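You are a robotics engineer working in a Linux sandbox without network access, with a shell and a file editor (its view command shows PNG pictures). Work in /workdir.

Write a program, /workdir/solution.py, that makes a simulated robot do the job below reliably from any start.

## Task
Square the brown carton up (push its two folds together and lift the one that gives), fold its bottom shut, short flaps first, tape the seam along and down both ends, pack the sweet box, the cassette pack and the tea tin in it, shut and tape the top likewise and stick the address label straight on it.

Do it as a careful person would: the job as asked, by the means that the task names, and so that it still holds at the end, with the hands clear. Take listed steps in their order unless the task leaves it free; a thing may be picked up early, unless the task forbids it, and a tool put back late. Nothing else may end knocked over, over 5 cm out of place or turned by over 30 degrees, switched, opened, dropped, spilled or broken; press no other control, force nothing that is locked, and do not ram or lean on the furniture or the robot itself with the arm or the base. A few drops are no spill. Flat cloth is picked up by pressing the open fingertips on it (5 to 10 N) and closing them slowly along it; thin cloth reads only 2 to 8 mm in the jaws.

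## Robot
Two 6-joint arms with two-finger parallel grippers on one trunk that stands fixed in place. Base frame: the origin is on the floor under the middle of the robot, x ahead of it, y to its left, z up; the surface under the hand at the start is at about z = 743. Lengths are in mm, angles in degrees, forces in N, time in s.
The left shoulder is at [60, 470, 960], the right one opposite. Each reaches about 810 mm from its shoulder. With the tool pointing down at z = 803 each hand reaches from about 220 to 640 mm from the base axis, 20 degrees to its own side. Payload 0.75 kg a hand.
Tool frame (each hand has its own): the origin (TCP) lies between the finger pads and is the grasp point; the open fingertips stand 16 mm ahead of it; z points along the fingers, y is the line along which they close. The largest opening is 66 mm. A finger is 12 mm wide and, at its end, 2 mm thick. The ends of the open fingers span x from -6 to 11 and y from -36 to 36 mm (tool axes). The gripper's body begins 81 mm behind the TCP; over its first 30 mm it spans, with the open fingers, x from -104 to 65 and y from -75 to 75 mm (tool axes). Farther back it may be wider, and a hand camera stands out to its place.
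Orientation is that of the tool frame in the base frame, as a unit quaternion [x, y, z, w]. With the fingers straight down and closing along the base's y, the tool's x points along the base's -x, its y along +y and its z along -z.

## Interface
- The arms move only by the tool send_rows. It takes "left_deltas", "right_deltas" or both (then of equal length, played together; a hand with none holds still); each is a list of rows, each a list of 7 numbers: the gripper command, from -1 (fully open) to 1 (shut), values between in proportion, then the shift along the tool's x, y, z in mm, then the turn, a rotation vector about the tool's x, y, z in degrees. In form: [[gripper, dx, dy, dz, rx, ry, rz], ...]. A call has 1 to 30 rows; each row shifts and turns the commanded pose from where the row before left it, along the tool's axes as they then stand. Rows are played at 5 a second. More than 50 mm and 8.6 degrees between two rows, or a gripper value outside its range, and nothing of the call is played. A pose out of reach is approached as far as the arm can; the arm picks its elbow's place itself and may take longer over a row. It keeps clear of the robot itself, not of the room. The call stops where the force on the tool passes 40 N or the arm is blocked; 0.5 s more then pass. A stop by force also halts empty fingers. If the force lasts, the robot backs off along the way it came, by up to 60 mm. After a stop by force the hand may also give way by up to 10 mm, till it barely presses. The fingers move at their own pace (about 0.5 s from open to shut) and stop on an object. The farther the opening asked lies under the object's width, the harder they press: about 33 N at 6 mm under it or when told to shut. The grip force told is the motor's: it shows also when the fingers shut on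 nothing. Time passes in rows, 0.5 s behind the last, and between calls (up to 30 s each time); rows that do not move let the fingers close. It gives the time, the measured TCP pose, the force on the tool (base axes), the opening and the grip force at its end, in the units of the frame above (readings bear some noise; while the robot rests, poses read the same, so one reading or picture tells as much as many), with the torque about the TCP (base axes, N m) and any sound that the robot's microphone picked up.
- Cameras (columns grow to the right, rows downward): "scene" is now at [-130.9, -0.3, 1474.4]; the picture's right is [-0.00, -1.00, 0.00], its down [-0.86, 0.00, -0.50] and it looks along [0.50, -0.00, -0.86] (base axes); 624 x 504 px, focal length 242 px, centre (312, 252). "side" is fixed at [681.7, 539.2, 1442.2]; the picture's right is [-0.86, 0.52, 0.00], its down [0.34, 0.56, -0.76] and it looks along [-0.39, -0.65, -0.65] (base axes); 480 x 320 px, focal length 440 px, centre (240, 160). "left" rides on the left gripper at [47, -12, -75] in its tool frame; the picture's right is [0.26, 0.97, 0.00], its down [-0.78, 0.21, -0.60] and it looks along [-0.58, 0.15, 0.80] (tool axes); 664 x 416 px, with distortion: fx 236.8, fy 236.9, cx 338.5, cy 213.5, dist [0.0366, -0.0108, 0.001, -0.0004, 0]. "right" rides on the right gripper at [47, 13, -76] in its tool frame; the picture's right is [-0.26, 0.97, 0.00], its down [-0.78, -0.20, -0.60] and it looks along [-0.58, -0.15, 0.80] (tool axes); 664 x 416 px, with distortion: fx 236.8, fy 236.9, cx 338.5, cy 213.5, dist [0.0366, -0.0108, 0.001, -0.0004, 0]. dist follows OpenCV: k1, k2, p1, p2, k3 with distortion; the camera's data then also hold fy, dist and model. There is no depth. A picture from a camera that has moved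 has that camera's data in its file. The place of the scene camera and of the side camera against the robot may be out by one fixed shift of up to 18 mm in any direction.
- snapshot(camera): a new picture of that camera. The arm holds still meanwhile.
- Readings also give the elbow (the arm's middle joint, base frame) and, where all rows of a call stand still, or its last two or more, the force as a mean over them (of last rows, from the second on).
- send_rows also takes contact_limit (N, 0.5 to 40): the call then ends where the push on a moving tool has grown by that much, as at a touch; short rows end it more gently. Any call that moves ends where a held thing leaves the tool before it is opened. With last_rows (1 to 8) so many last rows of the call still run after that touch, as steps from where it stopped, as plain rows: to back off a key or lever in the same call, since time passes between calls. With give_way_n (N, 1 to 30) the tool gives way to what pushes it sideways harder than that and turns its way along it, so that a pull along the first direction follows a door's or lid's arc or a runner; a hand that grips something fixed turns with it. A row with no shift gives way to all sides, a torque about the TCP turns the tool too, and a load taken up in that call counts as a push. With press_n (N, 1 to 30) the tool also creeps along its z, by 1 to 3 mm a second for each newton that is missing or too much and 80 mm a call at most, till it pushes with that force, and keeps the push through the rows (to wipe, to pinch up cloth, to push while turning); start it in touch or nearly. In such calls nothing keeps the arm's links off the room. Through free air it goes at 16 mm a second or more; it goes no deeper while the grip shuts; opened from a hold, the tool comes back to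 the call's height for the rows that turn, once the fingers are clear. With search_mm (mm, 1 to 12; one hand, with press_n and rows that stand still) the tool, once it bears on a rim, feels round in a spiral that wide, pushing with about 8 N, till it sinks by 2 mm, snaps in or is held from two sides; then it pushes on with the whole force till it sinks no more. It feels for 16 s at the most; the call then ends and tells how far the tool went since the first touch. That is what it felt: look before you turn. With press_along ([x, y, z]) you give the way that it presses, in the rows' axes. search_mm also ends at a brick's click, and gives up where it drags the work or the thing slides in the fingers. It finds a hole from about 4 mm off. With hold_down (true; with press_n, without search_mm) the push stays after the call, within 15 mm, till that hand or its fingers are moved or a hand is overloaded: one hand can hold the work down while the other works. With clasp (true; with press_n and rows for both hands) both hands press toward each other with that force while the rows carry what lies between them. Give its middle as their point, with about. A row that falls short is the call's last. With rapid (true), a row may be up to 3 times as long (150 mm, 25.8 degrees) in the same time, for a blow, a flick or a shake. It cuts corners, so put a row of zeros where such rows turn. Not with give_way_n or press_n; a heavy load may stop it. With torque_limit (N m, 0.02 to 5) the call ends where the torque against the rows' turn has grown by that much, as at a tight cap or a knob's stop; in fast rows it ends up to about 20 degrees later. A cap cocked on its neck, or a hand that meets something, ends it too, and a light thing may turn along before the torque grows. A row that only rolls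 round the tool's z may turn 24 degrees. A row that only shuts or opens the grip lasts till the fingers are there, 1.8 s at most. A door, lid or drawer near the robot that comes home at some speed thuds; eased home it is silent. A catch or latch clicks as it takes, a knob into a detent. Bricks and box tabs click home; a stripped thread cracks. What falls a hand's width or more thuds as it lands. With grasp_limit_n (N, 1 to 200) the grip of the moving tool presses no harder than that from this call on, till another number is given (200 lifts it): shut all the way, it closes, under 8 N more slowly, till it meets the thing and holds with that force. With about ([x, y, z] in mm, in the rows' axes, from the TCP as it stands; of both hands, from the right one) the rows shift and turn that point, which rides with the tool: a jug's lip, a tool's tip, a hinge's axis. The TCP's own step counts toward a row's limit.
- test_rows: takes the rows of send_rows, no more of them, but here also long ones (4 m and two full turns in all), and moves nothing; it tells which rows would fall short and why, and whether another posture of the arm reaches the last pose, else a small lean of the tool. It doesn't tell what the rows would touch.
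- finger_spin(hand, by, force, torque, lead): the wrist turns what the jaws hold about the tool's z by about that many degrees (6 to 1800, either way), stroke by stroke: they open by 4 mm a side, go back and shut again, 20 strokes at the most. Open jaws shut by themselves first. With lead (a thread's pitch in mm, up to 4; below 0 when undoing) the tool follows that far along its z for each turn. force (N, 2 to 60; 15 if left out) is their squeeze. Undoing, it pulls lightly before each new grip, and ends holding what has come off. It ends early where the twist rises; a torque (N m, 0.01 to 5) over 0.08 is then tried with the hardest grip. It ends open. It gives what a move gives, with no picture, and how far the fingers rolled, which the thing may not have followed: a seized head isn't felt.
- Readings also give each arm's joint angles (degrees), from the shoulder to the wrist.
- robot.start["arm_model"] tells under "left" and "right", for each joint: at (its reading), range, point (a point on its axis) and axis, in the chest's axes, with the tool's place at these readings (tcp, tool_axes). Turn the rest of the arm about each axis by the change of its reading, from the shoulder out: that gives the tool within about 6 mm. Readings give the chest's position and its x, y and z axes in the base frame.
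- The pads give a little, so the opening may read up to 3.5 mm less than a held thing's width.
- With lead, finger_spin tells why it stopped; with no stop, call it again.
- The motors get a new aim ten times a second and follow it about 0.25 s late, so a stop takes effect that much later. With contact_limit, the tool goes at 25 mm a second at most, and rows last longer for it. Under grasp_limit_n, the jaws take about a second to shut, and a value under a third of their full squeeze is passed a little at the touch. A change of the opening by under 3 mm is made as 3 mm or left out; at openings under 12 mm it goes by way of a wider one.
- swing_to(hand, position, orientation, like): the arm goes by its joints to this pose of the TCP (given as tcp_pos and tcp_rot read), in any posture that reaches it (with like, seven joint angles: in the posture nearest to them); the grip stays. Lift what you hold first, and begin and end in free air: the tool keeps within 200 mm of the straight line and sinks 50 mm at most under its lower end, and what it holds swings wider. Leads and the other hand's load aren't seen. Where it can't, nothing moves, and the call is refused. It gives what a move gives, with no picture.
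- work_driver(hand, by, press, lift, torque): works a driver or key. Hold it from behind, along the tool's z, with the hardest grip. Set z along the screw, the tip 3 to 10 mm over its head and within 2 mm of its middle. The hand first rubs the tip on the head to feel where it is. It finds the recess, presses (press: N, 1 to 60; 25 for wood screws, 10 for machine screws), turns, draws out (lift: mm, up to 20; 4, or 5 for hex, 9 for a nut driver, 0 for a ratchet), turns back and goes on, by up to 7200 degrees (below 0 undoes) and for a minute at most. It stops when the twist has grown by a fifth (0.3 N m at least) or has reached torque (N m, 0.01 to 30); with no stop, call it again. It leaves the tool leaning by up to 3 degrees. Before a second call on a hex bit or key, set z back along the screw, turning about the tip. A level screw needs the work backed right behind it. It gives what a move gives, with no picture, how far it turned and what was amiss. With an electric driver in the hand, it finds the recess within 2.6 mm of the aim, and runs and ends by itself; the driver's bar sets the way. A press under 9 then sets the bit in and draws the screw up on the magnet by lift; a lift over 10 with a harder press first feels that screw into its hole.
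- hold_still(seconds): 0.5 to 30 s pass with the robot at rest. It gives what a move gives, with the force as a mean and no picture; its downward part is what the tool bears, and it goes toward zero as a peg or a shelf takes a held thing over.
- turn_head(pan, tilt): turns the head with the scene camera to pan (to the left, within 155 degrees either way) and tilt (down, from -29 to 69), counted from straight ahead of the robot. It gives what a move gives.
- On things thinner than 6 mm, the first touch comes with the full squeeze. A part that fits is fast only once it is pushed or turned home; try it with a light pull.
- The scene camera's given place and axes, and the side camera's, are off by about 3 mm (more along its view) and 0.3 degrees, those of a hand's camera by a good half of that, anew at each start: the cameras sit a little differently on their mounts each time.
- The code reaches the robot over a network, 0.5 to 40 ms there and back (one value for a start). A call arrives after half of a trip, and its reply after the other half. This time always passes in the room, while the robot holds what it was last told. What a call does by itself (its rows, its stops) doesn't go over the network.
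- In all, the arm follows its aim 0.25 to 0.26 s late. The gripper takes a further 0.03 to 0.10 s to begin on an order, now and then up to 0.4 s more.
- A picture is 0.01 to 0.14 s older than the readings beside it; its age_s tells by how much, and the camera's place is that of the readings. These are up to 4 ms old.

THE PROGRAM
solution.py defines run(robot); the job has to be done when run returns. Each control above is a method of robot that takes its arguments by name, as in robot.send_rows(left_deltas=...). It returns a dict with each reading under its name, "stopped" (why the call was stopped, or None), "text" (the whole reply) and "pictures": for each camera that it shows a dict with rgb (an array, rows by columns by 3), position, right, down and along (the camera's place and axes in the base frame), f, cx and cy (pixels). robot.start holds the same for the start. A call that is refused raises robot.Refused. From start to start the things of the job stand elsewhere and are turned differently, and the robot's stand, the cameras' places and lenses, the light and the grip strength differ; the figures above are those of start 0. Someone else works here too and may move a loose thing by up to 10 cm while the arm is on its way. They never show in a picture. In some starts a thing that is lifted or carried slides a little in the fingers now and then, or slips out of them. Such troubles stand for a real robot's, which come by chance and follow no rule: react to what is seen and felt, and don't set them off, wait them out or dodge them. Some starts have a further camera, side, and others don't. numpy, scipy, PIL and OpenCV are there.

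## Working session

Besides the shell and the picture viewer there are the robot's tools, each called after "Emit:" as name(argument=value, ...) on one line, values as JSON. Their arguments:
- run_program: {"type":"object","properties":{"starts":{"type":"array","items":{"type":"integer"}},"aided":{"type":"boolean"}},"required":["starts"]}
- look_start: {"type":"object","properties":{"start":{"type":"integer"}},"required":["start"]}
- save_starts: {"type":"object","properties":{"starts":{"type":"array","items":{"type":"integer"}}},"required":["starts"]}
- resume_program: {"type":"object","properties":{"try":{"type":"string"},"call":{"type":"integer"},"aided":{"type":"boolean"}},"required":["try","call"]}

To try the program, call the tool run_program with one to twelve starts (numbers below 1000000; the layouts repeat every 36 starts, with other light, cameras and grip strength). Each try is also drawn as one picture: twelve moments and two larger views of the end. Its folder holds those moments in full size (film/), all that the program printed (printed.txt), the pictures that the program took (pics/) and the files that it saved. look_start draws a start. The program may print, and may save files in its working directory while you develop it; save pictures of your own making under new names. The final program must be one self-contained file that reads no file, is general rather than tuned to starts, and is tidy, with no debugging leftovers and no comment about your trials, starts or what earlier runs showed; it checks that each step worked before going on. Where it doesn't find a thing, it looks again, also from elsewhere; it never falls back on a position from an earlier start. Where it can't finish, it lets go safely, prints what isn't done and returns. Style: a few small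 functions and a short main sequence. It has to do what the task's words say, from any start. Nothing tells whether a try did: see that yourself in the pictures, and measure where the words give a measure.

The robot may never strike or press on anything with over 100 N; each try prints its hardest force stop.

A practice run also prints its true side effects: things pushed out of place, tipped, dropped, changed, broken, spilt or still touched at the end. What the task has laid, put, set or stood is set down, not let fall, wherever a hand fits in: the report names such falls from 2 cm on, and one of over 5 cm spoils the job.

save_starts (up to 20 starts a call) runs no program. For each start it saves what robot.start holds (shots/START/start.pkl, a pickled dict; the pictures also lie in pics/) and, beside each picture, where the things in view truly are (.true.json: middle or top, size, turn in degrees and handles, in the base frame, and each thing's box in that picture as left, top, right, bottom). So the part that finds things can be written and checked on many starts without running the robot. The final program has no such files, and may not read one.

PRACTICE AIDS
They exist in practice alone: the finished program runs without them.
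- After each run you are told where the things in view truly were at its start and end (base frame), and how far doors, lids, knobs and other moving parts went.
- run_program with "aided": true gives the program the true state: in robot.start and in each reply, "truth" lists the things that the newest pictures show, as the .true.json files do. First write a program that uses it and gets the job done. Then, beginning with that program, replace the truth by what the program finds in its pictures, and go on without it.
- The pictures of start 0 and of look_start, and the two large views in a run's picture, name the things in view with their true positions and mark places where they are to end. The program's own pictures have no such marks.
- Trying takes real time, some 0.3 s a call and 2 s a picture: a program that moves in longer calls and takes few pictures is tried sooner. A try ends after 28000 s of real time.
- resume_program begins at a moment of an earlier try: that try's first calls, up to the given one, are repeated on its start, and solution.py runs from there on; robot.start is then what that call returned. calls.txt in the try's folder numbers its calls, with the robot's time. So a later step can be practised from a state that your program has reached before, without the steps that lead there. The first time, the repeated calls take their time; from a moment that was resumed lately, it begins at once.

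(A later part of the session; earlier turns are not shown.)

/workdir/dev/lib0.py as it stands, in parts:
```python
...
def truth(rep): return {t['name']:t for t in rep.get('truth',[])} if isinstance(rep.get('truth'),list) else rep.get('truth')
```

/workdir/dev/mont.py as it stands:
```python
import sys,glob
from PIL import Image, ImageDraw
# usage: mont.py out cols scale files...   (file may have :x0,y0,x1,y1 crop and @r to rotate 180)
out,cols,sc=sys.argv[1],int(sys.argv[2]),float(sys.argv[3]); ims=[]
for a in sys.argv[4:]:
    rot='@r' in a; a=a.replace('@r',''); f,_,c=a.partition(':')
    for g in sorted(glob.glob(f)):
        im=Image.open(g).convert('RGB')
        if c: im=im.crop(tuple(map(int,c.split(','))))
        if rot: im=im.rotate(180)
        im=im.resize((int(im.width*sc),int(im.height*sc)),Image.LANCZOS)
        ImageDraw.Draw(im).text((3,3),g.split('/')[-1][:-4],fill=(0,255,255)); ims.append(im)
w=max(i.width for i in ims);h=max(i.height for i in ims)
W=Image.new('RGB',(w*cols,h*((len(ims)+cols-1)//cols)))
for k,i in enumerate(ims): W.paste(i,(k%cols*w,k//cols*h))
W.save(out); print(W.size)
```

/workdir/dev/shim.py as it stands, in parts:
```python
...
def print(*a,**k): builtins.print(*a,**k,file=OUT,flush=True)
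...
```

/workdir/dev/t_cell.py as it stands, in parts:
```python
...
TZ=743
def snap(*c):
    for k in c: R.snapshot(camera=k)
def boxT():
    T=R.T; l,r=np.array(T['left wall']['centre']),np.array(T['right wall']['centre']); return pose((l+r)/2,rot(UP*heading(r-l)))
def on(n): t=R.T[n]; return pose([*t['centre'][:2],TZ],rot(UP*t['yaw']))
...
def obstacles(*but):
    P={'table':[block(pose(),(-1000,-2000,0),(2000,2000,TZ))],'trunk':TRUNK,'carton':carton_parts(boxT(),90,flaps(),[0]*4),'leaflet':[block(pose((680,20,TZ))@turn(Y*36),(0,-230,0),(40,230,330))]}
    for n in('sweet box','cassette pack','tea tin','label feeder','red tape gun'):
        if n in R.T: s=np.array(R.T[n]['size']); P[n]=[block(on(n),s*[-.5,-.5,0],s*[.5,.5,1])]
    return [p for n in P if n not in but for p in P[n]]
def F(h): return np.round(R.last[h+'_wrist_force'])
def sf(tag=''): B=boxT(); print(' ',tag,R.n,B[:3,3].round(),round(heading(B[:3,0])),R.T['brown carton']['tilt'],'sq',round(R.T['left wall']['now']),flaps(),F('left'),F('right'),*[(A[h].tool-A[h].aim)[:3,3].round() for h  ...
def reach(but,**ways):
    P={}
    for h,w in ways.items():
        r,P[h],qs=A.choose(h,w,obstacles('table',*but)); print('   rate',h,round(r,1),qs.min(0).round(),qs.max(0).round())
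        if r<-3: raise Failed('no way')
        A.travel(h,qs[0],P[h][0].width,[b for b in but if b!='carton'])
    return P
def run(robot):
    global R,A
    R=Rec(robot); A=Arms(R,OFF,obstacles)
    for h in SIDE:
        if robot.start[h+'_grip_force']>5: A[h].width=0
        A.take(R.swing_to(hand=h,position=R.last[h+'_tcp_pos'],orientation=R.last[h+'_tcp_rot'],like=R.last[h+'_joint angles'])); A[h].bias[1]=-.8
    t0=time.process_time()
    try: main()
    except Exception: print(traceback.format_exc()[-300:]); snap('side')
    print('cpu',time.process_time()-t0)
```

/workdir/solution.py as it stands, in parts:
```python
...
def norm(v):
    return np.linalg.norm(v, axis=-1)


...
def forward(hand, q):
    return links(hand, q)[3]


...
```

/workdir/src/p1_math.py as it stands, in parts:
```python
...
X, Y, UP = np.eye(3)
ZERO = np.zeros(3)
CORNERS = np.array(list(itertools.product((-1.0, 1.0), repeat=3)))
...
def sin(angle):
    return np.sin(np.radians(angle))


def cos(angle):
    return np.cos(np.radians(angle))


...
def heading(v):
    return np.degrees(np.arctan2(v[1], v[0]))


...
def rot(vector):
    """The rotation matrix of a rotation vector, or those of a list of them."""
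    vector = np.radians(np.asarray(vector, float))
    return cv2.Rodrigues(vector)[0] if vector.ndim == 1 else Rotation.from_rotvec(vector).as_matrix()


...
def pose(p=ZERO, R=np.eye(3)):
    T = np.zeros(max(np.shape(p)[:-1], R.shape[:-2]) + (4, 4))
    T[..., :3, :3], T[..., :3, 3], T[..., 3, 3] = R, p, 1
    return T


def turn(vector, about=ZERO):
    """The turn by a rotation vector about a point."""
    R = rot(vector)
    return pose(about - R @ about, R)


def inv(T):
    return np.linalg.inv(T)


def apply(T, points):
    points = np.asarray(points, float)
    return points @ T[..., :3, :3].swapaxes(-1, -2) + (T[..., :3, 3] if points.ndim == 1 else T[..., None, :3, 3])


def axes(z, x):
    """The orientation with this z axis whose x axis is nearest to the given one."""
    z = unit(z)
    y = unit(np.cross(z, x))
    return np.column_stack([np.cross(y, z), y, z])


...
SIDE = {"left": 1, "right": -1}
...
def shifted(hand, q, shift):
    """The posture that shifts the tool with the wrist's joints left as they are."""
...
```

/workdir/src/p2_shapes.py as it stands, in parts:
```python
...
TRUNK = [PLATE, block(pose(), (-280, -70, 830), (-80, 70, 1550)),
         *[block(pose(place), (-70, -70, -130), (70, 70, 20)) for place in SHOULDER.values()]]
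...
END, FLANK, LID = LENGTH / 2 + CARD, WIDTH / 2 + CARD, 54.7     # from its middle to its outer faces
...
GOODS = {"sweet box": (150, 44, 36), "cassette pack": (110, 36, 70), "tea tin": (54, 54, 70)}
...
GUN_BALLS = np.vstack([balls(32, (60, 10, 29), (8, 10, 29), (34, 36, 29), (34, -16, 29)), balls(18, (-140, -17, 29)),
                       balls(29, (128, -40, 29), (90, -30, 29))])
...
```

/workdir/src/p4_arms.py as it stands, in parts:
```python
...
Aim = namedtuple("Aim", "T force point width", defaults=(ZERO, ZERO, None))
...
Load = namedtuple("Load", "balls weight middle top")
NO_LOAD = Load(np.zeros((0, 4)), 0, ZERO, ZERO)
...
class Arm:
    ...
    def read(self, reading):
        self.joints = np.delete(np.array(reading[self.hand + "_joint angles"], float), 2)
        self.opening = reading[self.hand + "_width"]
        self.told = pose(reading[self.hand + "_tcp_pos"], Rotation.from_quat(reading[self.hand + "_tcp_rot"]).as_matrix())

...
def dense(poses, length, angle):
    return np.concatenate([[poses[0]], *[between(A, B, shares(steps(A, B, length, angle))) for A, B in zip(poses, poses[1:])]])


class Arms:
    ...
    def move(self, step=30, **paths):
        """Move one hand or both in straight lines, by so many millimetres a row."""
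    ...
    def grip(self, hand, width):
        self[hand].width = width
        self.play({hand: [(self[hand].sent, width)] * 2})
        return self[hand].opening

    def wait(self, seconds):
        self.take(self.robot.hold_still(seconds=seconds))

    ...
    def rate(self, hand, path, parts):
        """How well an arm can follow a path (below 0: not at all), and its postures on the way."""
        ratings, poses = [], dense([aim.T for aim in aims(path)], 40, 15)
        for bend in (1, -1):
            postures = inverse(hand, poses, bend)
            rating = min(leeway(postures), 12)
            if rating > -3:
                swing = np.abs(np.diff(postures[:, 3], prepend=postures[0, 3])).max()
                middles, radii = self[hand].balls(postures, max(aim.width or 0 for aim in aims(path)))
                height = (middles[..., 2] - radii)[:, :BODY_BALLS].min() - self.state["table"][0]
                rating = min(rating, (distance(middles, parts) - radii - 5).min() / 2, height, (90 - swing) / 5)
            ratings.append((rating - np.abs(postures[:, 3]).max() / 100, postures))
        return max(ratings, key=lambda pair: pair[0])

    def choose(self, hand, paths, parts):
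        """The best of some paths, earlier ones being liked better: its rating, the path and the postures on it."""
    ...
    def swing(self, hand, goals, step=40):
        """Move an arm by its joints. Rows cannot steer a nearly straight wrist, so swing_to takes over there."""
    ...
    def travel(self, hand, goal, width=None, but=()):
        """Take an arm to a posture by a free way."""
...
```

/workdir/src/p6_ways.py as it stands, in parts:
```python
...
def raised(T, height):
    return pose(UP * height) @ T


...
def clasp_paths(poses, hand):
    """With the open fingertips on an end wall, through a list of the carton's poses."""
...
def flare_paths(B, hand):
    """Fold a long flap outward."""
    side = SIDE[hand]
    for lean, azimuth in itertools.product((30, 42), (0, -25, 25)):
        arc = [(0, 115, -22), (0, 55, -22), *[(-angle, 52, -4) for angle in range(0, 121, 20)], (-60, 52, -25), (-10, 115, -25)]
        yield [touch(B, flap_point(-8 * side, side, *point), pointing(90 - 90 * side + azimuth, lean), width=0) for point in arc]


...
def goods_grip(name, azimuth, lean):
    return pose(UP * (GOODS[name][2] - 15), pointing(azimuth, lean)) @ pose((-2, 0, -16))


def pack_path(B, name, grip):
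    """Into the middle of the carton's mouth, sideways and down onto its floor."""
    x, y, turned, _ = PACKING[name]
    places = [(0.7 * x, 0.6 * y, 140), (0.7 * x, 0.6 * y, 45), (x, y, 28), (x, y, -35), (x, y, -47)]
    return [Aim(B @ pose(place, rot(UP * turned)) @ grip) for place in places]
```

```bash
cd /workdir; tail -1 runs/053_start11/calls.txt; cat > dev/e_3.py <<'E'
def carry(P):
    W=reach(['carton'],**{h:clasp_paths(P,h) for h in SIDE})
    A.move(12,**{h:W[h][:4] for h in W}); sf('clasp'); n=len(W['left'])//2
    A.move(25,**{h:W[h][4:n] for h in W}); snap('side'); A.move(25,**{h:W[h][n:-3] for h in W}); sf('down'); A.move(12,**{h:W[h][-3:] for h in W}); snap('scene','side'); sf('free')
def main():
    snap('scene','side'); r=A['right']
    H=pose((-66,-17.5,26),axes((cos(48),0,-sin(48)),UP)); T=pose((490,-345,TZ),rot(UP*27))@H
    r.load=Load(np.c_[apply(inv(H),GUN_BALLS[:,:3]),GUN_BALLS[:,3]],5,apply(inv(H),(20,0,29)),H[2,:3])
    q=A.choose('right',[[T]],TRUNK)[2][0]
    A.travel('right',shifted('right',q,UP*100),but=['red tape gun']); A.swing('right',[shifted('right',q,UP*35),q],12); A.grip('right',66); r.load=NO_LOAD
    A.swing('right',[shifted('right',q,UP*35),shifted('right',q,UP*100)],20); snap('scene'); print(R.T['red tape gun']['centre'],R.T['red tape gun']['yaw'])
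    B0=boxT(); Bx=lambda x,y,a,z=LID:pose((x,y,TZ+z),rot(UP*a)); B1=Bx(340,20,-85); H=Bx(360,-20,-85,200)
    carry([B0,raised(B0,50),H,H@turn(X*90),H@turn(X*180),raised(B1,40)@turn(X*180),B1@turn(X*180)])
    B=boxT(); W=reach(['carton'],**{h:flare_paths(B,h) for h in SIDE})
    A.move(12,**{h:W[h][:6] for h in W}); sf(60); A.move(12,**{h:W[h][6:-2] for h in W}); sf(120); snap('side'); A.wait(2); A.move(15,**{h:W[h][-2:] for h in W}); sf('flared'); snap('side')
    for n in GOODS:
        B=boxT(); l=PACKING[n][3]; O=on(n); best=(-99,)
        for az in(0,180):
            g=goods_grip(n,az,l if az==0 else -1.3*l); p=A.choose('left',[pack_path(B,n,g)],obstacles('table','carton',*GOODS))
            k=A.choose('left',[[Aim(O@turn(UP*a)@g,width=66)] for a in range(0,360,180 if l==0 else 30)],obstacles('table',n))
            if min(p[0],k[0])>best[0]: best=(min(p[0],k[0]),g,p,k)
        _,g,p,k=best; q=k[2][0]; print(n,best[0])
        A.travel('left',shifted('left',q,UP*70),66); A.swing('left',[shifted('left',q,UP*35),q],12); print('w',A.grip('left',GOODS[n][1]-6),R.last['left_grip_force'])
        A['left'].load=Load(np.c_[apply(inv(g),(CORNERS+UP)*GOODS[n]/2),[3]*8],1,ZERO,ZERO)
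        A.swing('left',[shifted('left',q,UP*90)],20); A.travel('left',p[2][0],but=[n]); print(F('left')); A.move(12,left=p[1]); snap('side'); sf('in'); print(apply(inv(boxT()),R.T[n]['centre']))
        A.grip('left',GOODS[n][1]+8); A['left'].load=NO_LOAD; A.move(20,left=p[1][::-1]); snap('left'); sf('out'); print(apply(inv(boxT()),R.T[n]['centre']))
E
./mk3 dev/e_3.py
```

```text
144 257.7 s snapshot
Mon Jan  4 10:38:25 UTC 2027
```

Emit:
resume_program(try="053_start11", call=144, aided=true)

```text
start 11: the program ran to its end; ended at 280 s after 11 calls; force stops 0; side effects: none; picture: runs/054_start11/film.png
truly, at the start (base frame, mm): brown carton middle [380.0, 9.0, 745.0], turned -91.0 degrees; sweet box middle [442.0, 231.0, 761.0], turned -141.0 degrees; brown carton inside top [333.0, 9.0, 821.0], turned -91.0 degrees; cassette pack middle [306.0, 297.0, 778.0], turned -71.0 degrees; tea tin middle [585.0, 190.0, 778.0], turned 13.0 degrees; address label middle [552.0, 307.0, 818.0], turned -89.0 degrees; brown carton front bottom flap middle [289.0, 10.0, 745.0], turned to 0.0 degrees (shut 90.0, open 0.0); label feeder middle [590.0, 308.0, 780.0], turned -89.0 degrees; brown carton left bottom flap middle [293.0, 45.0, 751.0], turned to 0.0 degrees (shut 90.0, open 0.0); brown carton back bottom flap middle [287.0, -140.0, 754.0], turned to 0.0 degrees (shut 90.0, open 0.0); brown carton left wall middle [381.0, 44.0, 751.0], turned to 2.0 degrees (shut 90.0, open 0.0); brown carton back wall middle [378.0, -141.0, 754.0], turned to 178.0 degrees (shut 90.0, open 0.0); brown carton left top flap middle [468.0, 43.0, 751.0], turned to 0.0 degrees (shut 90.0, open 0.0); brown carton front top flap middle [472.0, 8.0, 745.0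], turned to 0.0 degrees (shut 90.0, open 0.0); brown carton back top flap middle [470.0, -142.0, 754.0], turned to 0.0 degrees (shut 90.0, open 0.0)
truly, at the end (base frame, mm): brown carton middle [338.0, -141.0, 872.0], turned -32.0 degrees; sweet box middle [440.0, 418.0, 761.0], turned -180.0 degrees; brown carton inside top [378.0, -76.0, 919.0], turned -32.0 degrees; cassette pack middle [304.0, 401.0, 778.0], turned -90.0 degrees; tea tin middle [585.0, 190.0, 778.0], turned 13.0 degrees; address label middle [552.0, 307.0, 818.0], turned -89.0 degrees; red tape gun middle [499.0, -342.0, 772.0], turned 28.0 degrees; brown carton left bottom flap middle [317.0, -40.0, 921.0], turned to 90.1 degrees (shut 90.0, open 0.0); brown carton left wall middle [285.0, -19.0, 872.0], turned to 87.4 degrees (shut 90.0, open 0.0); brown carton front bottom flap middle [358.0, -109.0, 925.0], turned to 90.3 degrees (shut 90.0, open 0.0); brown carton back bottom flap middle [404.0, -46.0, 925.0], turned to 90.3 degrees (shut 90.0, open 0.0); brown carton left top flap middle [285.0, -19.0, 784.0], turned to -0.0 degrees (shut 90.0, open 0.0); brown carton back wall middle [424.0, -14.0, 872.0], turned to 92.6 degrees (shut 90.0, open 0.0); brown carton right wall middle [476.0, -136.0, 872.0], turned to 87.4 degrees (shut 90.0, open 0.0); brown carton right top flap middle [476.0, -136.0, 784.0], turned to -0.0 degrees (shut 90.0, open 0.0); brown carton right bottom flap middle [444.0, -115.0, 921.0], turned to 90.1 degrees (shut 90.0, open 0.0)
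truly, parts that move: brown carton front bottom flap turns from 90 (shut) to 0 (open) degrees: 0 at the start, 0 to 90.3 on the way, 90.3 at the end; brown carton left bottom flap turns from 90 (shut) to 0 (open) degrees: 0 at the start, 0 to 90.2 on the way, 90.1 at the end; brown carton back bottom flap turns from 90 (shut) to 0 (open) degrees: 0 at the start, 0 to 90.3 on the way, 90.3 at the end; brown carton left wall turns from 90 (shut) to 0 (open) degrees: 2 at the start, 2 to 87.4 on the way, 87.4 at the end; brown carton back wall turns from 90 (shut) to 0 (open) degrees: 178 at the start, 92.6 to 178 on the way, 92.6 at the end; brown carton left top flap turns from 90 (shut) to 0 (open) degrees: 0 at the start, 0 to 0 on the way, -0 at the end; brown carton front top flap turns from 90 (shut) to 0 (open) degrees: 0 at the start, 0 to 0.8 on the way, 0.5 at the end; brown carton back top flap turns from 90 (shut) to 0 (open) degrees: 0 at the start, 0 to 0 on the way, 0 at the end
```

```bash
cd /workdir; cat > last <<'E'
#!/bin/bash
# last [cols scale n] : print out.txt of the newest run, montage of its last n pictures
cd /workdir; R=${RUN:-$(ls -dt runs/* | head -1)}; echo $R $(tail -1 $R/calls.txt); cat $R/out.txt | tr -d "'" | sed 's/\. / /g; s/\.\]/]/g; s/\[ */[/g' | tr -s ' ' | cut -c1-200; cat $R/printed.txt | tail -15
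python3 dev/mont.py v/a.png ${1:-3} ${2:-0.8} $(ls $R/pics/*.png | grep -v "${SKIP:-/000_}" | tail -n ${3:-12})
E
SKIP='scene' ./last 4 0.8 10
```

```text
runs/054_start11 155 280.1 s snapshot
[499.0, -342.0, 772.0] 28.0
 rate left -3.2 [23 6 110 -85 -74 -168] [86 33 138 84 -24 52]
^^^^^^^^^^^^^^^^^^^^^^^^^^^^^^^^^^^^^^^^^^^^^^^^^^^^^^^^^^
 File "solution.py", line 629, in carry
 W=reach([carton],**{h:clasp_paths(P,h) for h in SIDE})
 File "solution.py", line 615, in reach
 if r<-3: raise Failed(no way)
 ^^^^^^^^^^^^^^^^^^^^^^
<run_path>.Failed: no way

cpu 0.42383094
(1536, 256)
```

View /workdir/v/a.png

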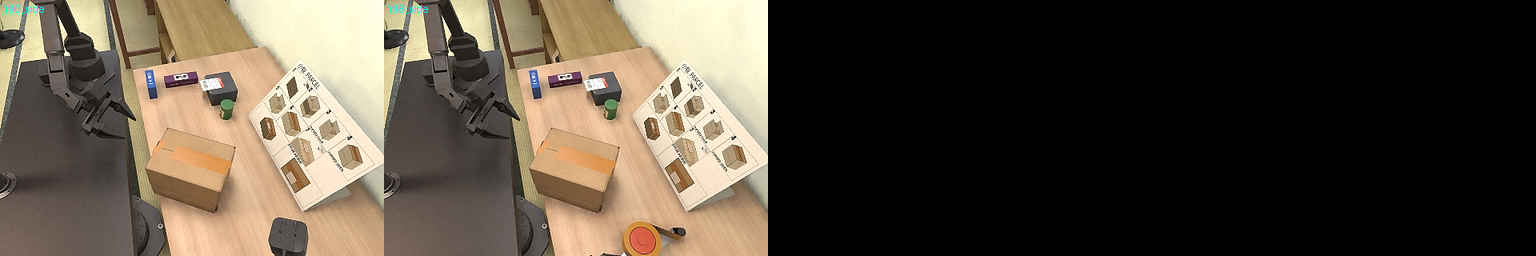

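```bash
cd /workdir; sed -i 's/if r<-3: raise/if r<-5: raise/' dev/t_cell.py; sed -i 's/if rating > -3:/if rating > -6:/' src/p4_arms.py; python3 - <<'E'
s=open('dev/e_3.py').read()
a=s.index("    H=pose((-66"); b=s.index("    B0=boxT()")
s=s[:a]+s[b:]
open('dev/e_3.py','w').write(s)
E
./mk3 dev/e_3.py
```

```text
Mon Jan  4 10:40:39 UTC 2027
```

Emit:
resume_program(try="054_start11", call=155, aided=true)

```text
start 11: the program ran to its end; ended at 291 s after 9 calls; force stops 0; side effects: none; picture: runs/055_start11/film.png
truly, at the start (base frame, mm): brown carton middle [380.0, 9.0, 745.0], turned -91.0 degrees; sweet box middle [442.0, 231.0, 761.0], turned -141.0 degrees; brown carton inside top [333.0, 9.0, 821.0], turned -91.0 degrees; cassette pack middle [306.0, 297.0, 778.0], turned -71.0 degrees; tea tin middle [585.0, 190.0, 778.0], turned 13.0 degrees; address label middle [552.0, 307.0, 818.0], turned -89.0 degrees; brown carton front bottom flap middle [289.0, 10.0, 745.0], turned to 0.0 degrees (shut 90.0, open 0.0); label feeder middle [590.0, 308.0, 780.0], turned -89.0 degrees; brown carton left bottom flap middle [293.0, 45.0, 751.0], turned to 0.0 degrees (shut 90.0, open 0.0); brown carton back bottom flap middle [287.0, -140.0, 754.0], turned to 0.0 degrees (shut 90.0, open 0.0); brown carton left wall middle [381.0, 44.0, 751.0], turned to 2.0 degrees (shut 90.0, open 0.0); brown carton back wall middle [378.0, -141.0, 754.0], turned to 178.0 degrees (shut 90.0, open 0.0); brown carton left top flap middle [468.0, 43.0, 751.0], turned to 0.0 degrees (shut 90.0, open 0.0); brown carton front top flap middle [472.0, 8.0, 745.0], turned to 0.0 degrees (shut 90.0, open 0.0); brown carton back top flap middle [470.0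, -142.0, 754.0], turned to 0.0 degrees (shut 90.0, open 0.0)
truly, at the end (base frame, mm): brown carton middle [338.0, -141.0, 872.0], turned -32.0 degrees; sweet box middle [440.0, 418.0, 761.0], turned -180.0 degrees; brown carton inside top [378.0, -76.0, 919.0], turned -32.0 degrees; cassette pack middle [304.0, 401.0, 778.0], turned -90.0 degrees; tea tin middle [585.0, 190.0, 778.0], turned 13.0 degrees; address label middle [552.0, 307.0, 818.0], turned -89.0 degrees; brown carton left wall middle [285.0, -19.0, 872.0], turned to 87.4 degrees (shut 90.0, open 0.0); brown carton left bottom flap middle [317.0, -40.0, 921.0], turned to 90.1 degrees (shut 90.0, open 0.0); brown carton left top flap middle [285.0, -19.0, 784.0], turned to -0.0 degrees (shut 90.0, open 0.0); red tape gun middle [502.0, -338.0, 772.0], turned 28.0 degrees; brown carton front bottom flap middle [358.0, -109.0, 925.0], turned to 90.3 degrees (shut 90.0, open 0.0); brown carton back bottom flap middle [404.0, -46.0, 925.0], turned to 90.3 degrees (shut 90.0, open 0.0); brown carton back wall middle [424.0, -14.0, 872.0], turned to 92.6 degrees (shut 90.0, open 0.0); brown carton front top flap middle [338.0, -141.0, 781.0], turned to 0.5 degrees (shut 90.0, open 0.0); brown carton right bottom flap middle [444.0, -115.0, 921.0], turned to 90.1 degrees (shut 90.0, open 0.0); brown carton right wall middle [476.0, -136.0, 872.0], turned to 87.4 degrees (shut 90.0, open 0.0)
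truly, parts that move: brown carton front bottom flap turns from 90 (shut) to 0 (open) degrees: 0 at the start, 0 to 90.3 on the way, 90.3 at the end; brown carton left bottom flap turns from 90 (shut) to 0 (open) degrees: 0 at the start, 0 to 90.1 on the way, 90.1 at the end; brown carton back bottom flap turns from 90 (shut) to 0 (open) degrees: 0 at the start, 0 to 90.3 on the way, 90.3 at the end; brown carton left wall turns from 90 (shut) to 0 (open) degrees: 2 at the start, 2 to 87.4 on the way, 87.4 at the end; brown carton back wall turns from 90 (shut) to 0 (open) degrees: 178 at the start, 92.6 to 178 on the way, 92.6 at the end; brown carton left top flap turns from 90 (shut) to 0 (open) degrees: 0 at the start, 0 to 0 on the way, -0 at the end; brown carton front top flap turns from 90 (shut) to 0 (open) degrees: 0 at the start, 0 to 0.5 on the way, 0.5 at the end; brown carton back top flap turns from 90 (shut) to 0 (open) degrees: 0 at the start, 0 to 0 on the way, 0 at the end
```

```bash
cd /workdir; SKIP='scene' ./last 4 0.8 10
```

```text
runs/055_start11 164 290.7 s snapshot
 rate left -3.2 [23 6 110 -85 -74 -168] [86 33 138 84 -24 52]
 rate right -8.0 [13 8 43 -100 -106 -86] [31 72 135 -52 -48 154]
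^^^^^^^^^^^^^^^^^^^^^^^^^^^^^^^^^^^^^^^^^^^^^^^^^^^^^^^^^^
 File "solution.py", line 629, in carry
 W=reach([carton],**{h:clasp_paths(P,h) for h in SIDE})
 File "solution.py", line 615, in reach
 if r<-5: raise Failed(no way)
 ^^^^^^^^^^^^^^^^^^^^^^
<run_path>.Failed: no way

cpu 0.41040213999999997
(1536, 256)
```

View /workdir/v/a.png

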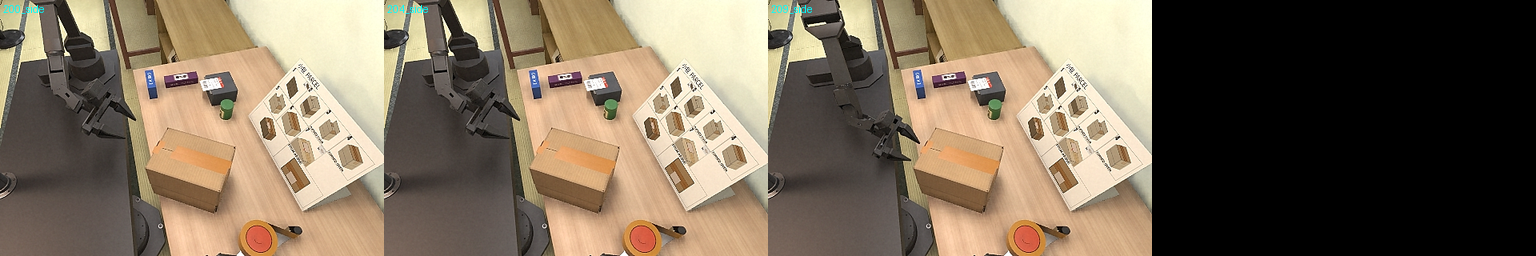

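```bash
cd /workdir; for r in 052 053; do grep -h "heard" runs/${r}_start11/out.txt | tr -s ' ' | tr '\n' ';'; echo; done; grep -A1 "^(-100" runs/053_start11/out.txt | tr -s ' '; python3 - <<'E'
import json,glob
d=json.load(open('shots/11/pics/000_scene.true.json')); print({k:v for k,v in d.items() if k!='things'})
seen=set()
for s in range(36):
  for f in glob.glob(f'shots/{s}/pics/*.true.json'):
    for t in json.load(open(f))['things']:
        if t['name'] not in seen:
            seen.add(t['name'])
            if 'flap' not in t['name'] and 'wall' not in t['name']: print(s,{k:v for k,v in t.items() if k!='box'})
E
python3 dev/mont.py v/a.png 3 2 $(ls runs/052*/pics/*side.png | tail -1):150,130,370,280 $(ls runs/053*/pics/*side.png | tail -2|head -1):150,130,370,280 $(ls runs/053*/pics/*scene.png | tail -1):250,100,470,330
```

```text
 ! 8 heard: rip; ! 9 heard: rip, rip; ! 11 heard: rip, rip, rip; ! 13 heard: rip, rip, rip; ! 21 heard: snap;
 ! 8 heard: rip; ! 9 heard: rip, rip; ! 11 heard: rip, rip; ! 13 heard: rip, rip, snap, rip; ! 16 heard: rip; ! 18 heard: rip; ! 24 heard: snap;
(-100, 0, 0, 22, 1, 5, 6) 13 roller [-110. 6. 15.] yield 0 beta 20 side 10 tilt 100 grip [-69. -24. 17.] 38 [ 1. -5. -3.] 21.8 [90, 90]
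 e [-4.2 -3. 0.6] tq 0.1
{'time_s': 0.0}
0 {'name': 'brown carton', 'centre': [287.0, -198.0, 744.0], 'size': [220.0, 106.0, 4.0], 'yaw': -100.0, 'tilt': 0, 'foot_top_z': [743.0, 746.0]}
0 {'name': 'sweet box', 'centre': [368.0, -5.0, 761.0], 'size': [150.0, 44.0, 36.0], 'yaw': -19.0, 'tilt': 0, 'foot_top_z': [743.0, 779.0]}
0 {'name': 'brown carton inside', 'top': [241.0, -189.0, 821.0], 'size': [208.0, 138.0], 'yaw': -100.0}
0 {'name': 'cassette pack', 'centre': [385.0, 96.0, 778.0], 'size': [110.0, 36.0, 70.0], 'yaw': -13.0, 'tilt': 0, 'foot_top_z': [743.0, 813.0]}
0 {'name': 'tea tin', 'centre': [399.0, 199.0, 778.0], 'size': [54.0, 54.0, 70.0], 'yaw': 161.0, 'tilt': 0, 'foot_top_z': [743.0, 813.0]}
0 {'name': 'address label', 'centre': [524.0, -9.0, 818.0], 'size': [60.0, 90.0, 0.0], 'yaw': -82.0, 'tilt': 0, 'foot_top_z': [817.0, 819.0]}
0 {'name': 'label feeder', 'centre': [562.0, -3.0, 780.0], 'size': [120.0, 118.0, 75.0], 'yaw': -82.0, 'tilt': 0, 'foot_top_z': [743.0, 818.0]}
0 {'name': 'brown carton leaflet', 'centre': [665.0, -411.0, 875.0], 'size': [420.0, 193.0, 265.0], 'yaw': -97.0, 'tilt': 0, 'foot_top_z': [743.0, 1008.0]}
5 {'name': 'red tape gun', 'centre': [495.0, -461.0, 762.0], 'size': [307.0, 125.0, 58.0], 'yaw': 36.0, 'tilt': 0, 'foot_top_z': [733.0, 791.0], 'handles': [[429.0, -529.0, 762.0]]}
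(1320, 460)
```

View /workdir/v/a.png

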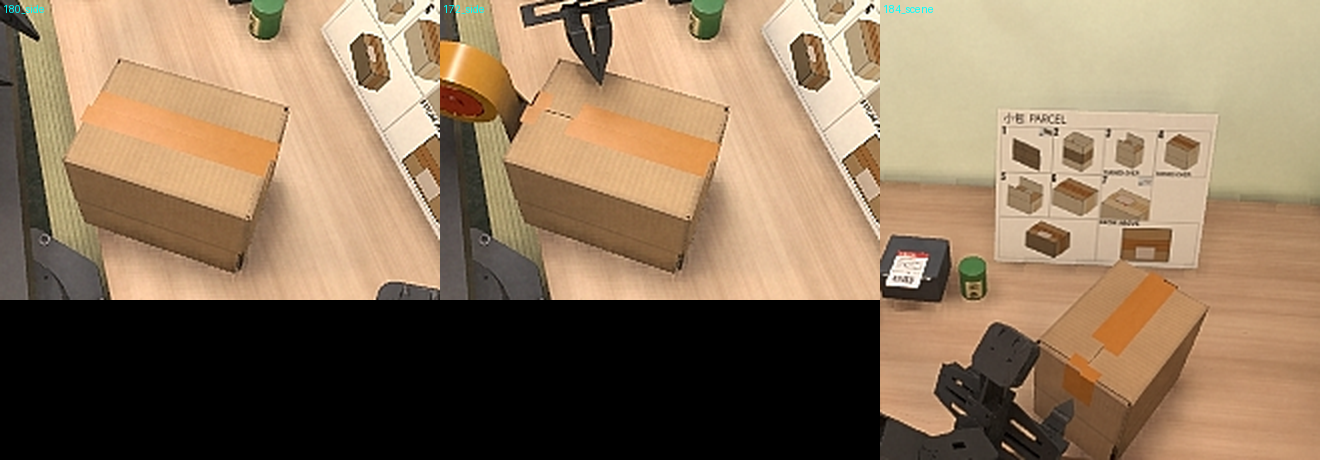

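```bash
cd /workdir; tr -s ' ' < runs/022_start11/out.txt | cut -c1-150 | head -20; ls runs/022_start11; python3 - <<'E'
import json,glob,numpy as np
for s in range(36):
  T={}
  for f in glob.glob(f'shots/{s}/pics/*.true.json'):
    for t in json.load(open(f))['things']: T[t['name']]=t
  t=T.get('brown carton leaflet'); print(s,t and (*map(int,t['centre'][:2]),int(t['yaw'])),end='; ')
E
python3 dev/mont.py v/a.png 2 1.3 start0/pics/000_side.png start0/pics/000_scene.png:130,100,530,400
```

```text
 [380.0, 9.0, 745.0] -91.0 0 lw=2
 14 [380.0, 6.0, 745.0] -91.0 0 lw=6
15 [ 5.6 15.5 -3.4] [ -1.3 -20.4 -3. ] [379.0, 5.0, 745.0] -91.0 0 lw=12
25 [ 4.9 10.8 -0.5] [ -0.9 -15.9 -1. ] [379.0, 5.0, 745.0] -91.0 0 lw=23
45 [ 1.6 3.8 -1.5] [ 0.1 -6. -1.4] [380.0, 5.0, 746.0] -91.0 0 lw=45
65 [-1.4 6.7 2.6] [-2.9 -8.5 7.2] [380.0, 5.0, 747.0] -91.0 1 lw=66
85 [-0.6 4.1 1. ] [-2.5 -6.7 5.4] [380.0, 5.0, 745.0] -91.0 0 lw=88
 [380.0, 5.0, 745.0] -91.0 0 lw=87
 [379.0, 5.0, 745.0] -91.0 0 lw=87
REACH right [381.9 5.9 898. ]
134.2
r 50.2 [381. 12. 875.] e [0. 0. 0.] F [-3. -5. 1.] w 64.0 stopped in row 9 (right hand): the force on the tool passed its limit at 48 N (the readings 
134.8 [-3.1 -5. 0.7]
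REACH right [381.9 1.3 960.5]
free 89.0
calls.txt
film
film.png
log.pkl
out.txt
pics
printed.txt
solution.py
0 (665, -411, -97); 1 None; 2 (739, -161, -107); 3 None; 4 None; 5 None; 6 None; 7 None; 8 None; 9 (631, -397, -105); 10 None; 11 None; 12 (745, -317, -97); 13 None; 14 (695, -262, -100); 15 (684, -475, -101); 16 None; 17 None; 18 None; 19 (768, -67, -89); 20 None; 21 None; 22 None; 23 None; 24 None; 25 None; 26 None; 27 None; 28 None; 29 (733, -293, -91); 30 None; 31 (736, -426, -97); 32 (714, -207, -99); 33 None; 34 None; 35 (706, -230, -80); (1248, 416)
```

View /workdir/v/a.png

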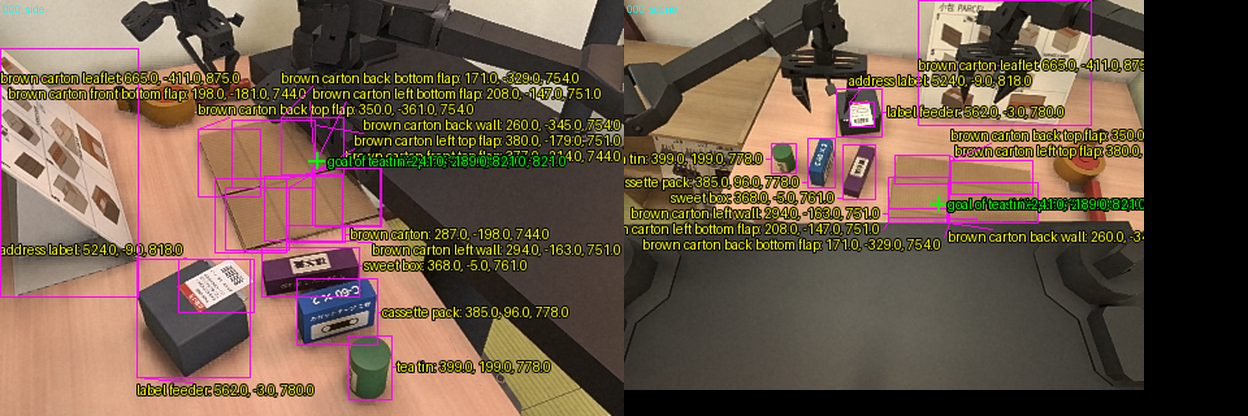

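```bash
cd /workdir; python3 - <<'E'
s=open('dev/e_3.py').read()
s=s.replace("    carry([B0,raised(B0,50),H,","    B2=Bx(380,-40,-75,129); carry([B0,raised(B0,15),raised(B2,15),B2]); B0=boxT()\n    carry([B0,raised(B0,50),H,")
s=s.replace("snap('scene','side'); sf('free')","expect(P[-1]); snap('scene'); sf('free')")
open('dev/e_3.py','w').write(s)
s=open('dev/t_cell.py').read()
s=s.replace("    print('cpu'","    pickle.dump((R.T,{k:v for k,v in R.last.items() if k!='pictures'}),open('truth.pkl','wb'))\n    print('cpu'")+"def expect(B): pass\n"
open('dev/t_cell.py','w').write(s)
E
cat > dev/dry.py <<'E'
# dry.py truth.pkl : runs solution.py (mk3 build) on a perfect fake robot
import sys,os,pickle
T,last=pickle.load(open(sys.argv[1],'rb')); os.chdir('/tmp')
exec(open('/workdir/solution.py').read())
def expect(B):
    for n,s in(('left wall',-1),('right wall',1)): R.T[n]['centre']=apply(B,X*s*111.7)
class Fake:
    Refused=KeyError; start=dict(last,truth=list(T.values()),text='',stopped=None)
    def __getattr__(s,k):
        def f(**kw):
            r={k:v for k,v in s.start.items() if k!='truth'}
            for h in SIDE:
                for row in kw.get(h+'_deltas',[]): assert norm(row[1:4])<=50 and norm(row[4:])<=8.6,row
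                a=A[h]; P=forward(h,a.meant); r.update({h+'_joint angles':np.insert(a.meant,2,0),h+'_width':a.width,h+'_tcp_pos':P[:3,3],h+'_tcp_rot':Rotation.from_matrix(P[:3,:3]).as_quat()})
            return r
        return f
run(Fake()); builtins.print(''.join(l for l in open('out.txt') if ' sq ' not in l))
E
python3 - <<'E'
import pickle,json,glob
T={}
for f in glob.glob('shots/11/pics/*.true.json'):
    for t in json.load(open(f))['things']: T[t['name'].replace('brown carton ','')]=t
T['left wall'].update(centre=[285,-19,872],now=87); T['right wall']=dict(name='right wall',centre=[476,-136,872])
T['sweet box'].update(centre=[440,418,761],yaw=180); T['cassette pack'].update(centre=[304,401,778],yaw=-90)
d=pickle.load(open('shots/11/start.pkl','rb')); d.pop('pictures'); pickle.dump((T,d),open('/tmp/truth.pkl','wb'))
E
./mk3 dev/e_3.py; timeout 200 python3 dev/dry.py /tmp/truth.pkl
```

```text
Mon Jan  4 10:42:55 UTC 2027
   rate left 5.4 [ 37.  16. 111. -53. -49. -47.] [ 86.  28. 134.  79. -32.  30.]
   rate right 5.0 [ 14.  25.  51.  61.  59. -15.] [ 19.  59. 121. 101.  95.  14.]
   rate left 3.1 [  26.    1.  106. -126.  -75.  -52.] [ 59.  29. 149.  26.  -9. 137.]
   rate right 10.4 [  13.    9.  102.   70.   48. -154.] [ 30.  37. 135. 124.  82.  55.]
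   rate left 11.7 [ 40.  23.  71.  22.  47. -62.] [ 46.  41.  84.  29.  60. -47.]
   rate right 11.7 [ 58.  17.  85.  21.  27. -55.] [ 67.  24. 106.  32.  54. -44.]
sweet box 12.0
w 38 0.0
Traceback (most recent call last):
  File "<string>", line 625, in run
  File "<string>", line 650, in main
  File "<string>", line 475, in travel
  File "<string>", line 455, in route
Failed: the left arm finds no free way

cpu 5.181300128
```

```bash
cd /workdir; sed -i "s/^    for n in GOODS:/    A.travel('right',np.array([-10,-35,125,0,70,0.]))\n    for n in GOODS:/" dev/e_3.py; ./mk3 dev/e_3.py; timeout 200 python3 dev/dry.py /tmp/truth.pkl | tail -18 | tr '\n' ' '
```

```text
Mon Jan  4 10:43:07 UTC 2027
   rate right 11.7 [ 58.  17.  85.  21.  27. -55.] [ 67.  24. 106.  32.  54. -44.] sweet box 12.0 w 38 0.0 [-0. -0.  0.] [-387.8  134.3  -36.7] [-387.8  134.3  -36.7] cassette pack 12.0 w 30 0.0 [-0. -0.  0.] [-382.7   -2.7  -19.7] [-382.7   -2.7  -19.7] tea tin 8.245168224523862 w 48 0.0 [-0. -0.  0.] [-148.   258.9  -19.7] [-148.   258.9  -19.7] cpu 2.3195310790000003  
```

Emit:
resume_program(try="054_start11", call=155, aided=true)

```text
start 11: the program ran to its end; ended at 401 s after 52 calls; force stops 0; side effects: pc sweet is still touched; picture: runs/056_start11/film.png
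truly, at the start (base frame, mm): brown carton middle [380.0, 9.0, 745.0], turned -91.0 degrees; sweet box middle [442.0, 231.0, 761.0], turned -141.0 degrees; brown carton inside top [333.0, 9.0, 821.0], turned -91.0 degrees; cassette pack middle [306.0, 297.0, 778.0], turned -71.0 degrees; tea tin middle [585.0, 190.0, 778.0], turned 13.0 degrees; address label middle [552.0, 307.0, 818.0], turned -89.0 degrees; brown carton front bottom flap middle [289.0, 10.0, 745.0], turned to 0.0 degrees (shut 90.0, open 0.0); label feeder middle [590.0, 308.0, 780.0], turned -89.0 degrees; brown carton left bottom flap middle [293.0, 45.0, 751.0], turned to 0.0 degrees (shut 90.0, open 0.0); brown carton back bottom flap middle [287.0, -140.0, 754.0], turned to 0.0 degrees (shut 90.0, open 0.0); brown carton left wall middle [381.0, 44.0, 751.0], turned to 2.0 degrees (shut 90.0, open 0.0); brown carton back wall middle [378.0, -141.0, 754.0], turned to 178.0 degrees (shut 90.0, open 0.0); brown carton left top flap middle [468.0, 43.0, 751.0], turned to 0.0 degrees (shut 90.0, open 0.0); brown carton front top flap middle [472.0, 8.0, 745.0], turned to 0.0 degrees (shut 90.0, open 0.0); brown carton back top flap middle [470.0, -142.0, 754.0], turned to 0.0 degrees (shut 90.0, open 0.0)
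truly, at the end (base frame, mm): brown carton middle [380.0, -41.0, 872.0], turned -61.0 degrees; sweet box middle [391.0, 57.0, 946.0], turned -68.0 degrees; brown carton inside top [446.0, -4.0, 919.0], turned -61.0 degrees; cassette pack middle [304.0, 401.0, 778.0], turned -90.0 degrees; tea tin middle [585.0, 190.0, 778.0], turned 13.0 degrees; address label middle [552.0, 307.0, 818.0], turned -89.0 degrees; brown carton left bottom flap middle [410.0, 57.0, 921.0], turned to 90.0 degrees (shut 90.0, open 0.0); brown carton front bottom flap middle [413.0, -23.0, 925.0], turned to 90.2 degrees (shut 90.0, open 0.0); brown carton left wall middle [393.0, 91.0, 872.0], turned to 87.4 degrees (shut 90.0, open 0.0); brown carton back bottom flap middle [483.0, 10.0, 925.0], turned to 90.3 degrees (shut 90.0, open 0.0); brown carton back wall middle [516.0, 28.0, 872.0], turned to 92.6 degrees (shut 90.0, open 0.0); brown carton right bottom flap middle [486.0, -70.0, 921.0], turned to 90.0 degrees (shut 90.0, open 0.0); brown carton left top flap middle [393.0, 91.0, 784.0], turned to -0.0 degrees (shut 90.0, open 0.0); brown carton front top flap middle [380.0, -41.0, 781.0], turned to 1.1 degrees (shut 90.0, open 0.0); brown carton right wall middle [503.0, -104.0, 872.0], turned to 87.4 degrees (shut 90.0, open 0.0); brown carton right top flap middle [503.0, -104.0, 784.0], turned to 0.0 degrees (shut 90.0, open 0.0)
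truly, parts that move: brown carton front bottom flap turns from 90 (shut) to 0 (open) degrees: 0 at the start, 0 to 90.3 on the way, 90.2 at the end; brown carton left bottom flap turns from 90 (shut) to 0 (open) degrees: 0 at the start, 0 to 90.1 on the way, 90 at the end; brown carton back bottom flap turns from 90 (shut) to 0 (open) degrees: 0 at the start, 0 to 90.3 on the way, 90.3 at the end; brown carton left wall turns from 90 (shut) to 0 (open) degrees: 2 at the start, 2 to 87.4 on the way, 87.4 at the end; brown carton back wall turns from 90 (shut) to 0 (open) degrees: 178 at the start, 92.6 to 178 on the way, 92.6 at the end; brown carton left top flap turns from 90 (shut) to 0 (open) degrees: 0 at the start, 0 to 0 on the way, -0 at the end; brown carton front top flap turns from 90 (shut) to 0 (open) degrees: 0 at the start, -1 to 1.1 on the way, 1.1 at the end; brown carton back top flap turns from 90 (shut) to 0 (open) degrees: 0 at the start, 0 to 0 on the way, 0 at the end
```

```bash
cd /workdir; SKIP='scene' ./last 4 0.7 10
```

```text
runs/056_start11 207 401.1 s snapshot
 rate left 5.4 [37 16 111 -53 -49 -47] [86 28 134 79 -32 30]
 rate right 10.8 [15 16 70 -121 -79 -17] [26 46 129 -70 -41 9]
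 clasp 14 [380 -79 874] -29 90 sq 87 [90, 90, 90, 90] [-8 10 2] [14 -2 -2] [2 1 -0] [-4 1 -6]
 down 17 [421 -30 872] -74 90 sq 87 [90, 90, 90, 90] [-3 5 3] [2 -4 1] [-2 -2 2] [-2 3 2]
 free 19 [420 -30 872] -76 90 sq 87 [90, 90, 90, 90] [3 -4 -3] [3 2 -3] [-0 -2 -1] [-0 0 0]
 rate left 3.1 [26 1 106 -126 -75 -52] [51 29 149 12 -9 137]
 rate right 10.5 [19 0 87 -132 -84 -129] [36 31 139 -41 -24 84]
 clasp 22 [418 -32 872] -73 90 sq 87 [90, 90, 90, 90] [-6 12 1] [-2 -11 0] [-1 -2 -0] [-1 2 -0]
 down 27 [451 -6 872] -61 90 sq 87 [90, 90, 90, 90] [-2 2 4] [1 1 1] [-4 -10 7] [-4 9 5]
 free 29 [451 -6 872] -61 90 sq 87 [90, 90, 90, 90] [2 -2 -5] [4 3 -3] [-1 -3 0] [-0 1 -0]
 rate left 11.7 [33 27 59 16 37 -45] [41 37 72 30 54 -25]
 rate right 11.7 [43 15 58 24 47 -67] [45 26 98 31 77 -53]
 60 38 [451 -6 872] -61 90 sq 87 [90, 90, 90, 90] [-6 4 -1] [5 4 0] [0 -1 0] [1 -1 -2]
 120 39 [451 -6 872] -61 90 sq 87 [90, 90, 90, 90] [1 -1 3] [0 1 2] [1 -1 1] [0 -0 2]
 flared 42 [451 -6 872] -61 90 sq 87 [90, 90, 90, 90] [-1 0 -5] [-5 -6 -3] [2 -1 -8] [-1 -1 -1]
sweet box -44.122214975323345
w 43.1 20.4
[-4 5 -2]
~~^^^^^^^^^^^^^^
 File "solution.py", line 383, in move
 commands[hand] += self[hand].line(aim, count)
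 ~~~~~~~~~~~~~~~^^^^^^^^^^^^
 File "solution.py", line 321, in line
 raise Failed(f"the {self.hand} arm does not reach")
<run_path>.Failed: the left arm does not reach

cpu 1.854066059
(1344, 448)
```

View /workdir/v/a.png

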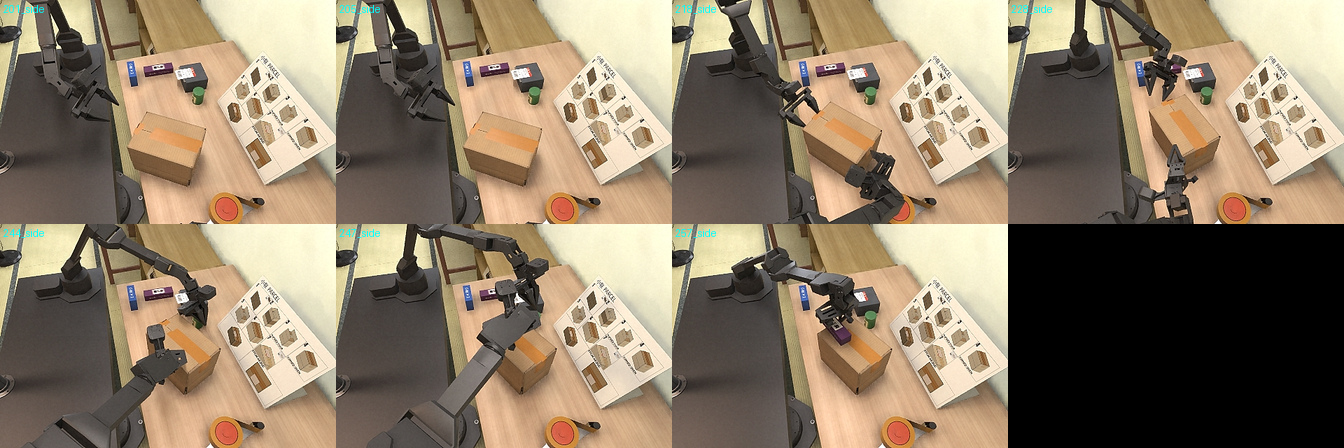

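```bash
cd /workdir; cat > dev/e_4.py <<'E'
def carry(P):
    W=reach(['carton'],**{h:clasp_paths(P,h) for h in SIDE}); D=dense(P,25,7)
    for i in range(2,len(W['left'])-2):
        A.move(12 if i<4 else 25,**{h:W[h][i:i+1] for h in W}); B=boxT(); E=inv(D[np.clip(i-4,0,len(D)-1)])@B
        print(i,E[:3,3].round(),round(heading(E[:3,0])),R.T['brown carton']['tilt'],*[apply(inv(B)@A[h].tool,[(2,34,16),(2,-34,16)]).round().ravel() for h in SIDE],*[(F(h)@B[:3,:3]).round() for h in SIDE],*[(inv(B)@A[h].tool)[:3,2] for h in SIDE])
        if i in(4,8): snap('side','left','right')
def main():
    snap('scene','side')
    B0=boxT(); Bx=lambda x,y,a,z=LID:pose((x,y,TZ+z),rot(UP*a))
    B2=Bx(380,-40,-75,129); carry([B0,raised(B0,15),raised(B2,15),B2])
E
./mk3 dev/e_4.py; timeout 200 python3 dev/dry.py /tmp/truth.pkl | tail -3
```

```text
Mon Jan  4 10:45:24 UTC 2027
13 [-68. -23. -74.] -10 0 [-57.  48.  74. -46. -19.  74.] [184.  21.  74. 172.  88.  74.] [0. 0. 0.] [0. 0. 0.] [ 0.9  0.2 -0.4] [-0.9 -0.2 -0.4]
cpu 0.36306311999999996
```

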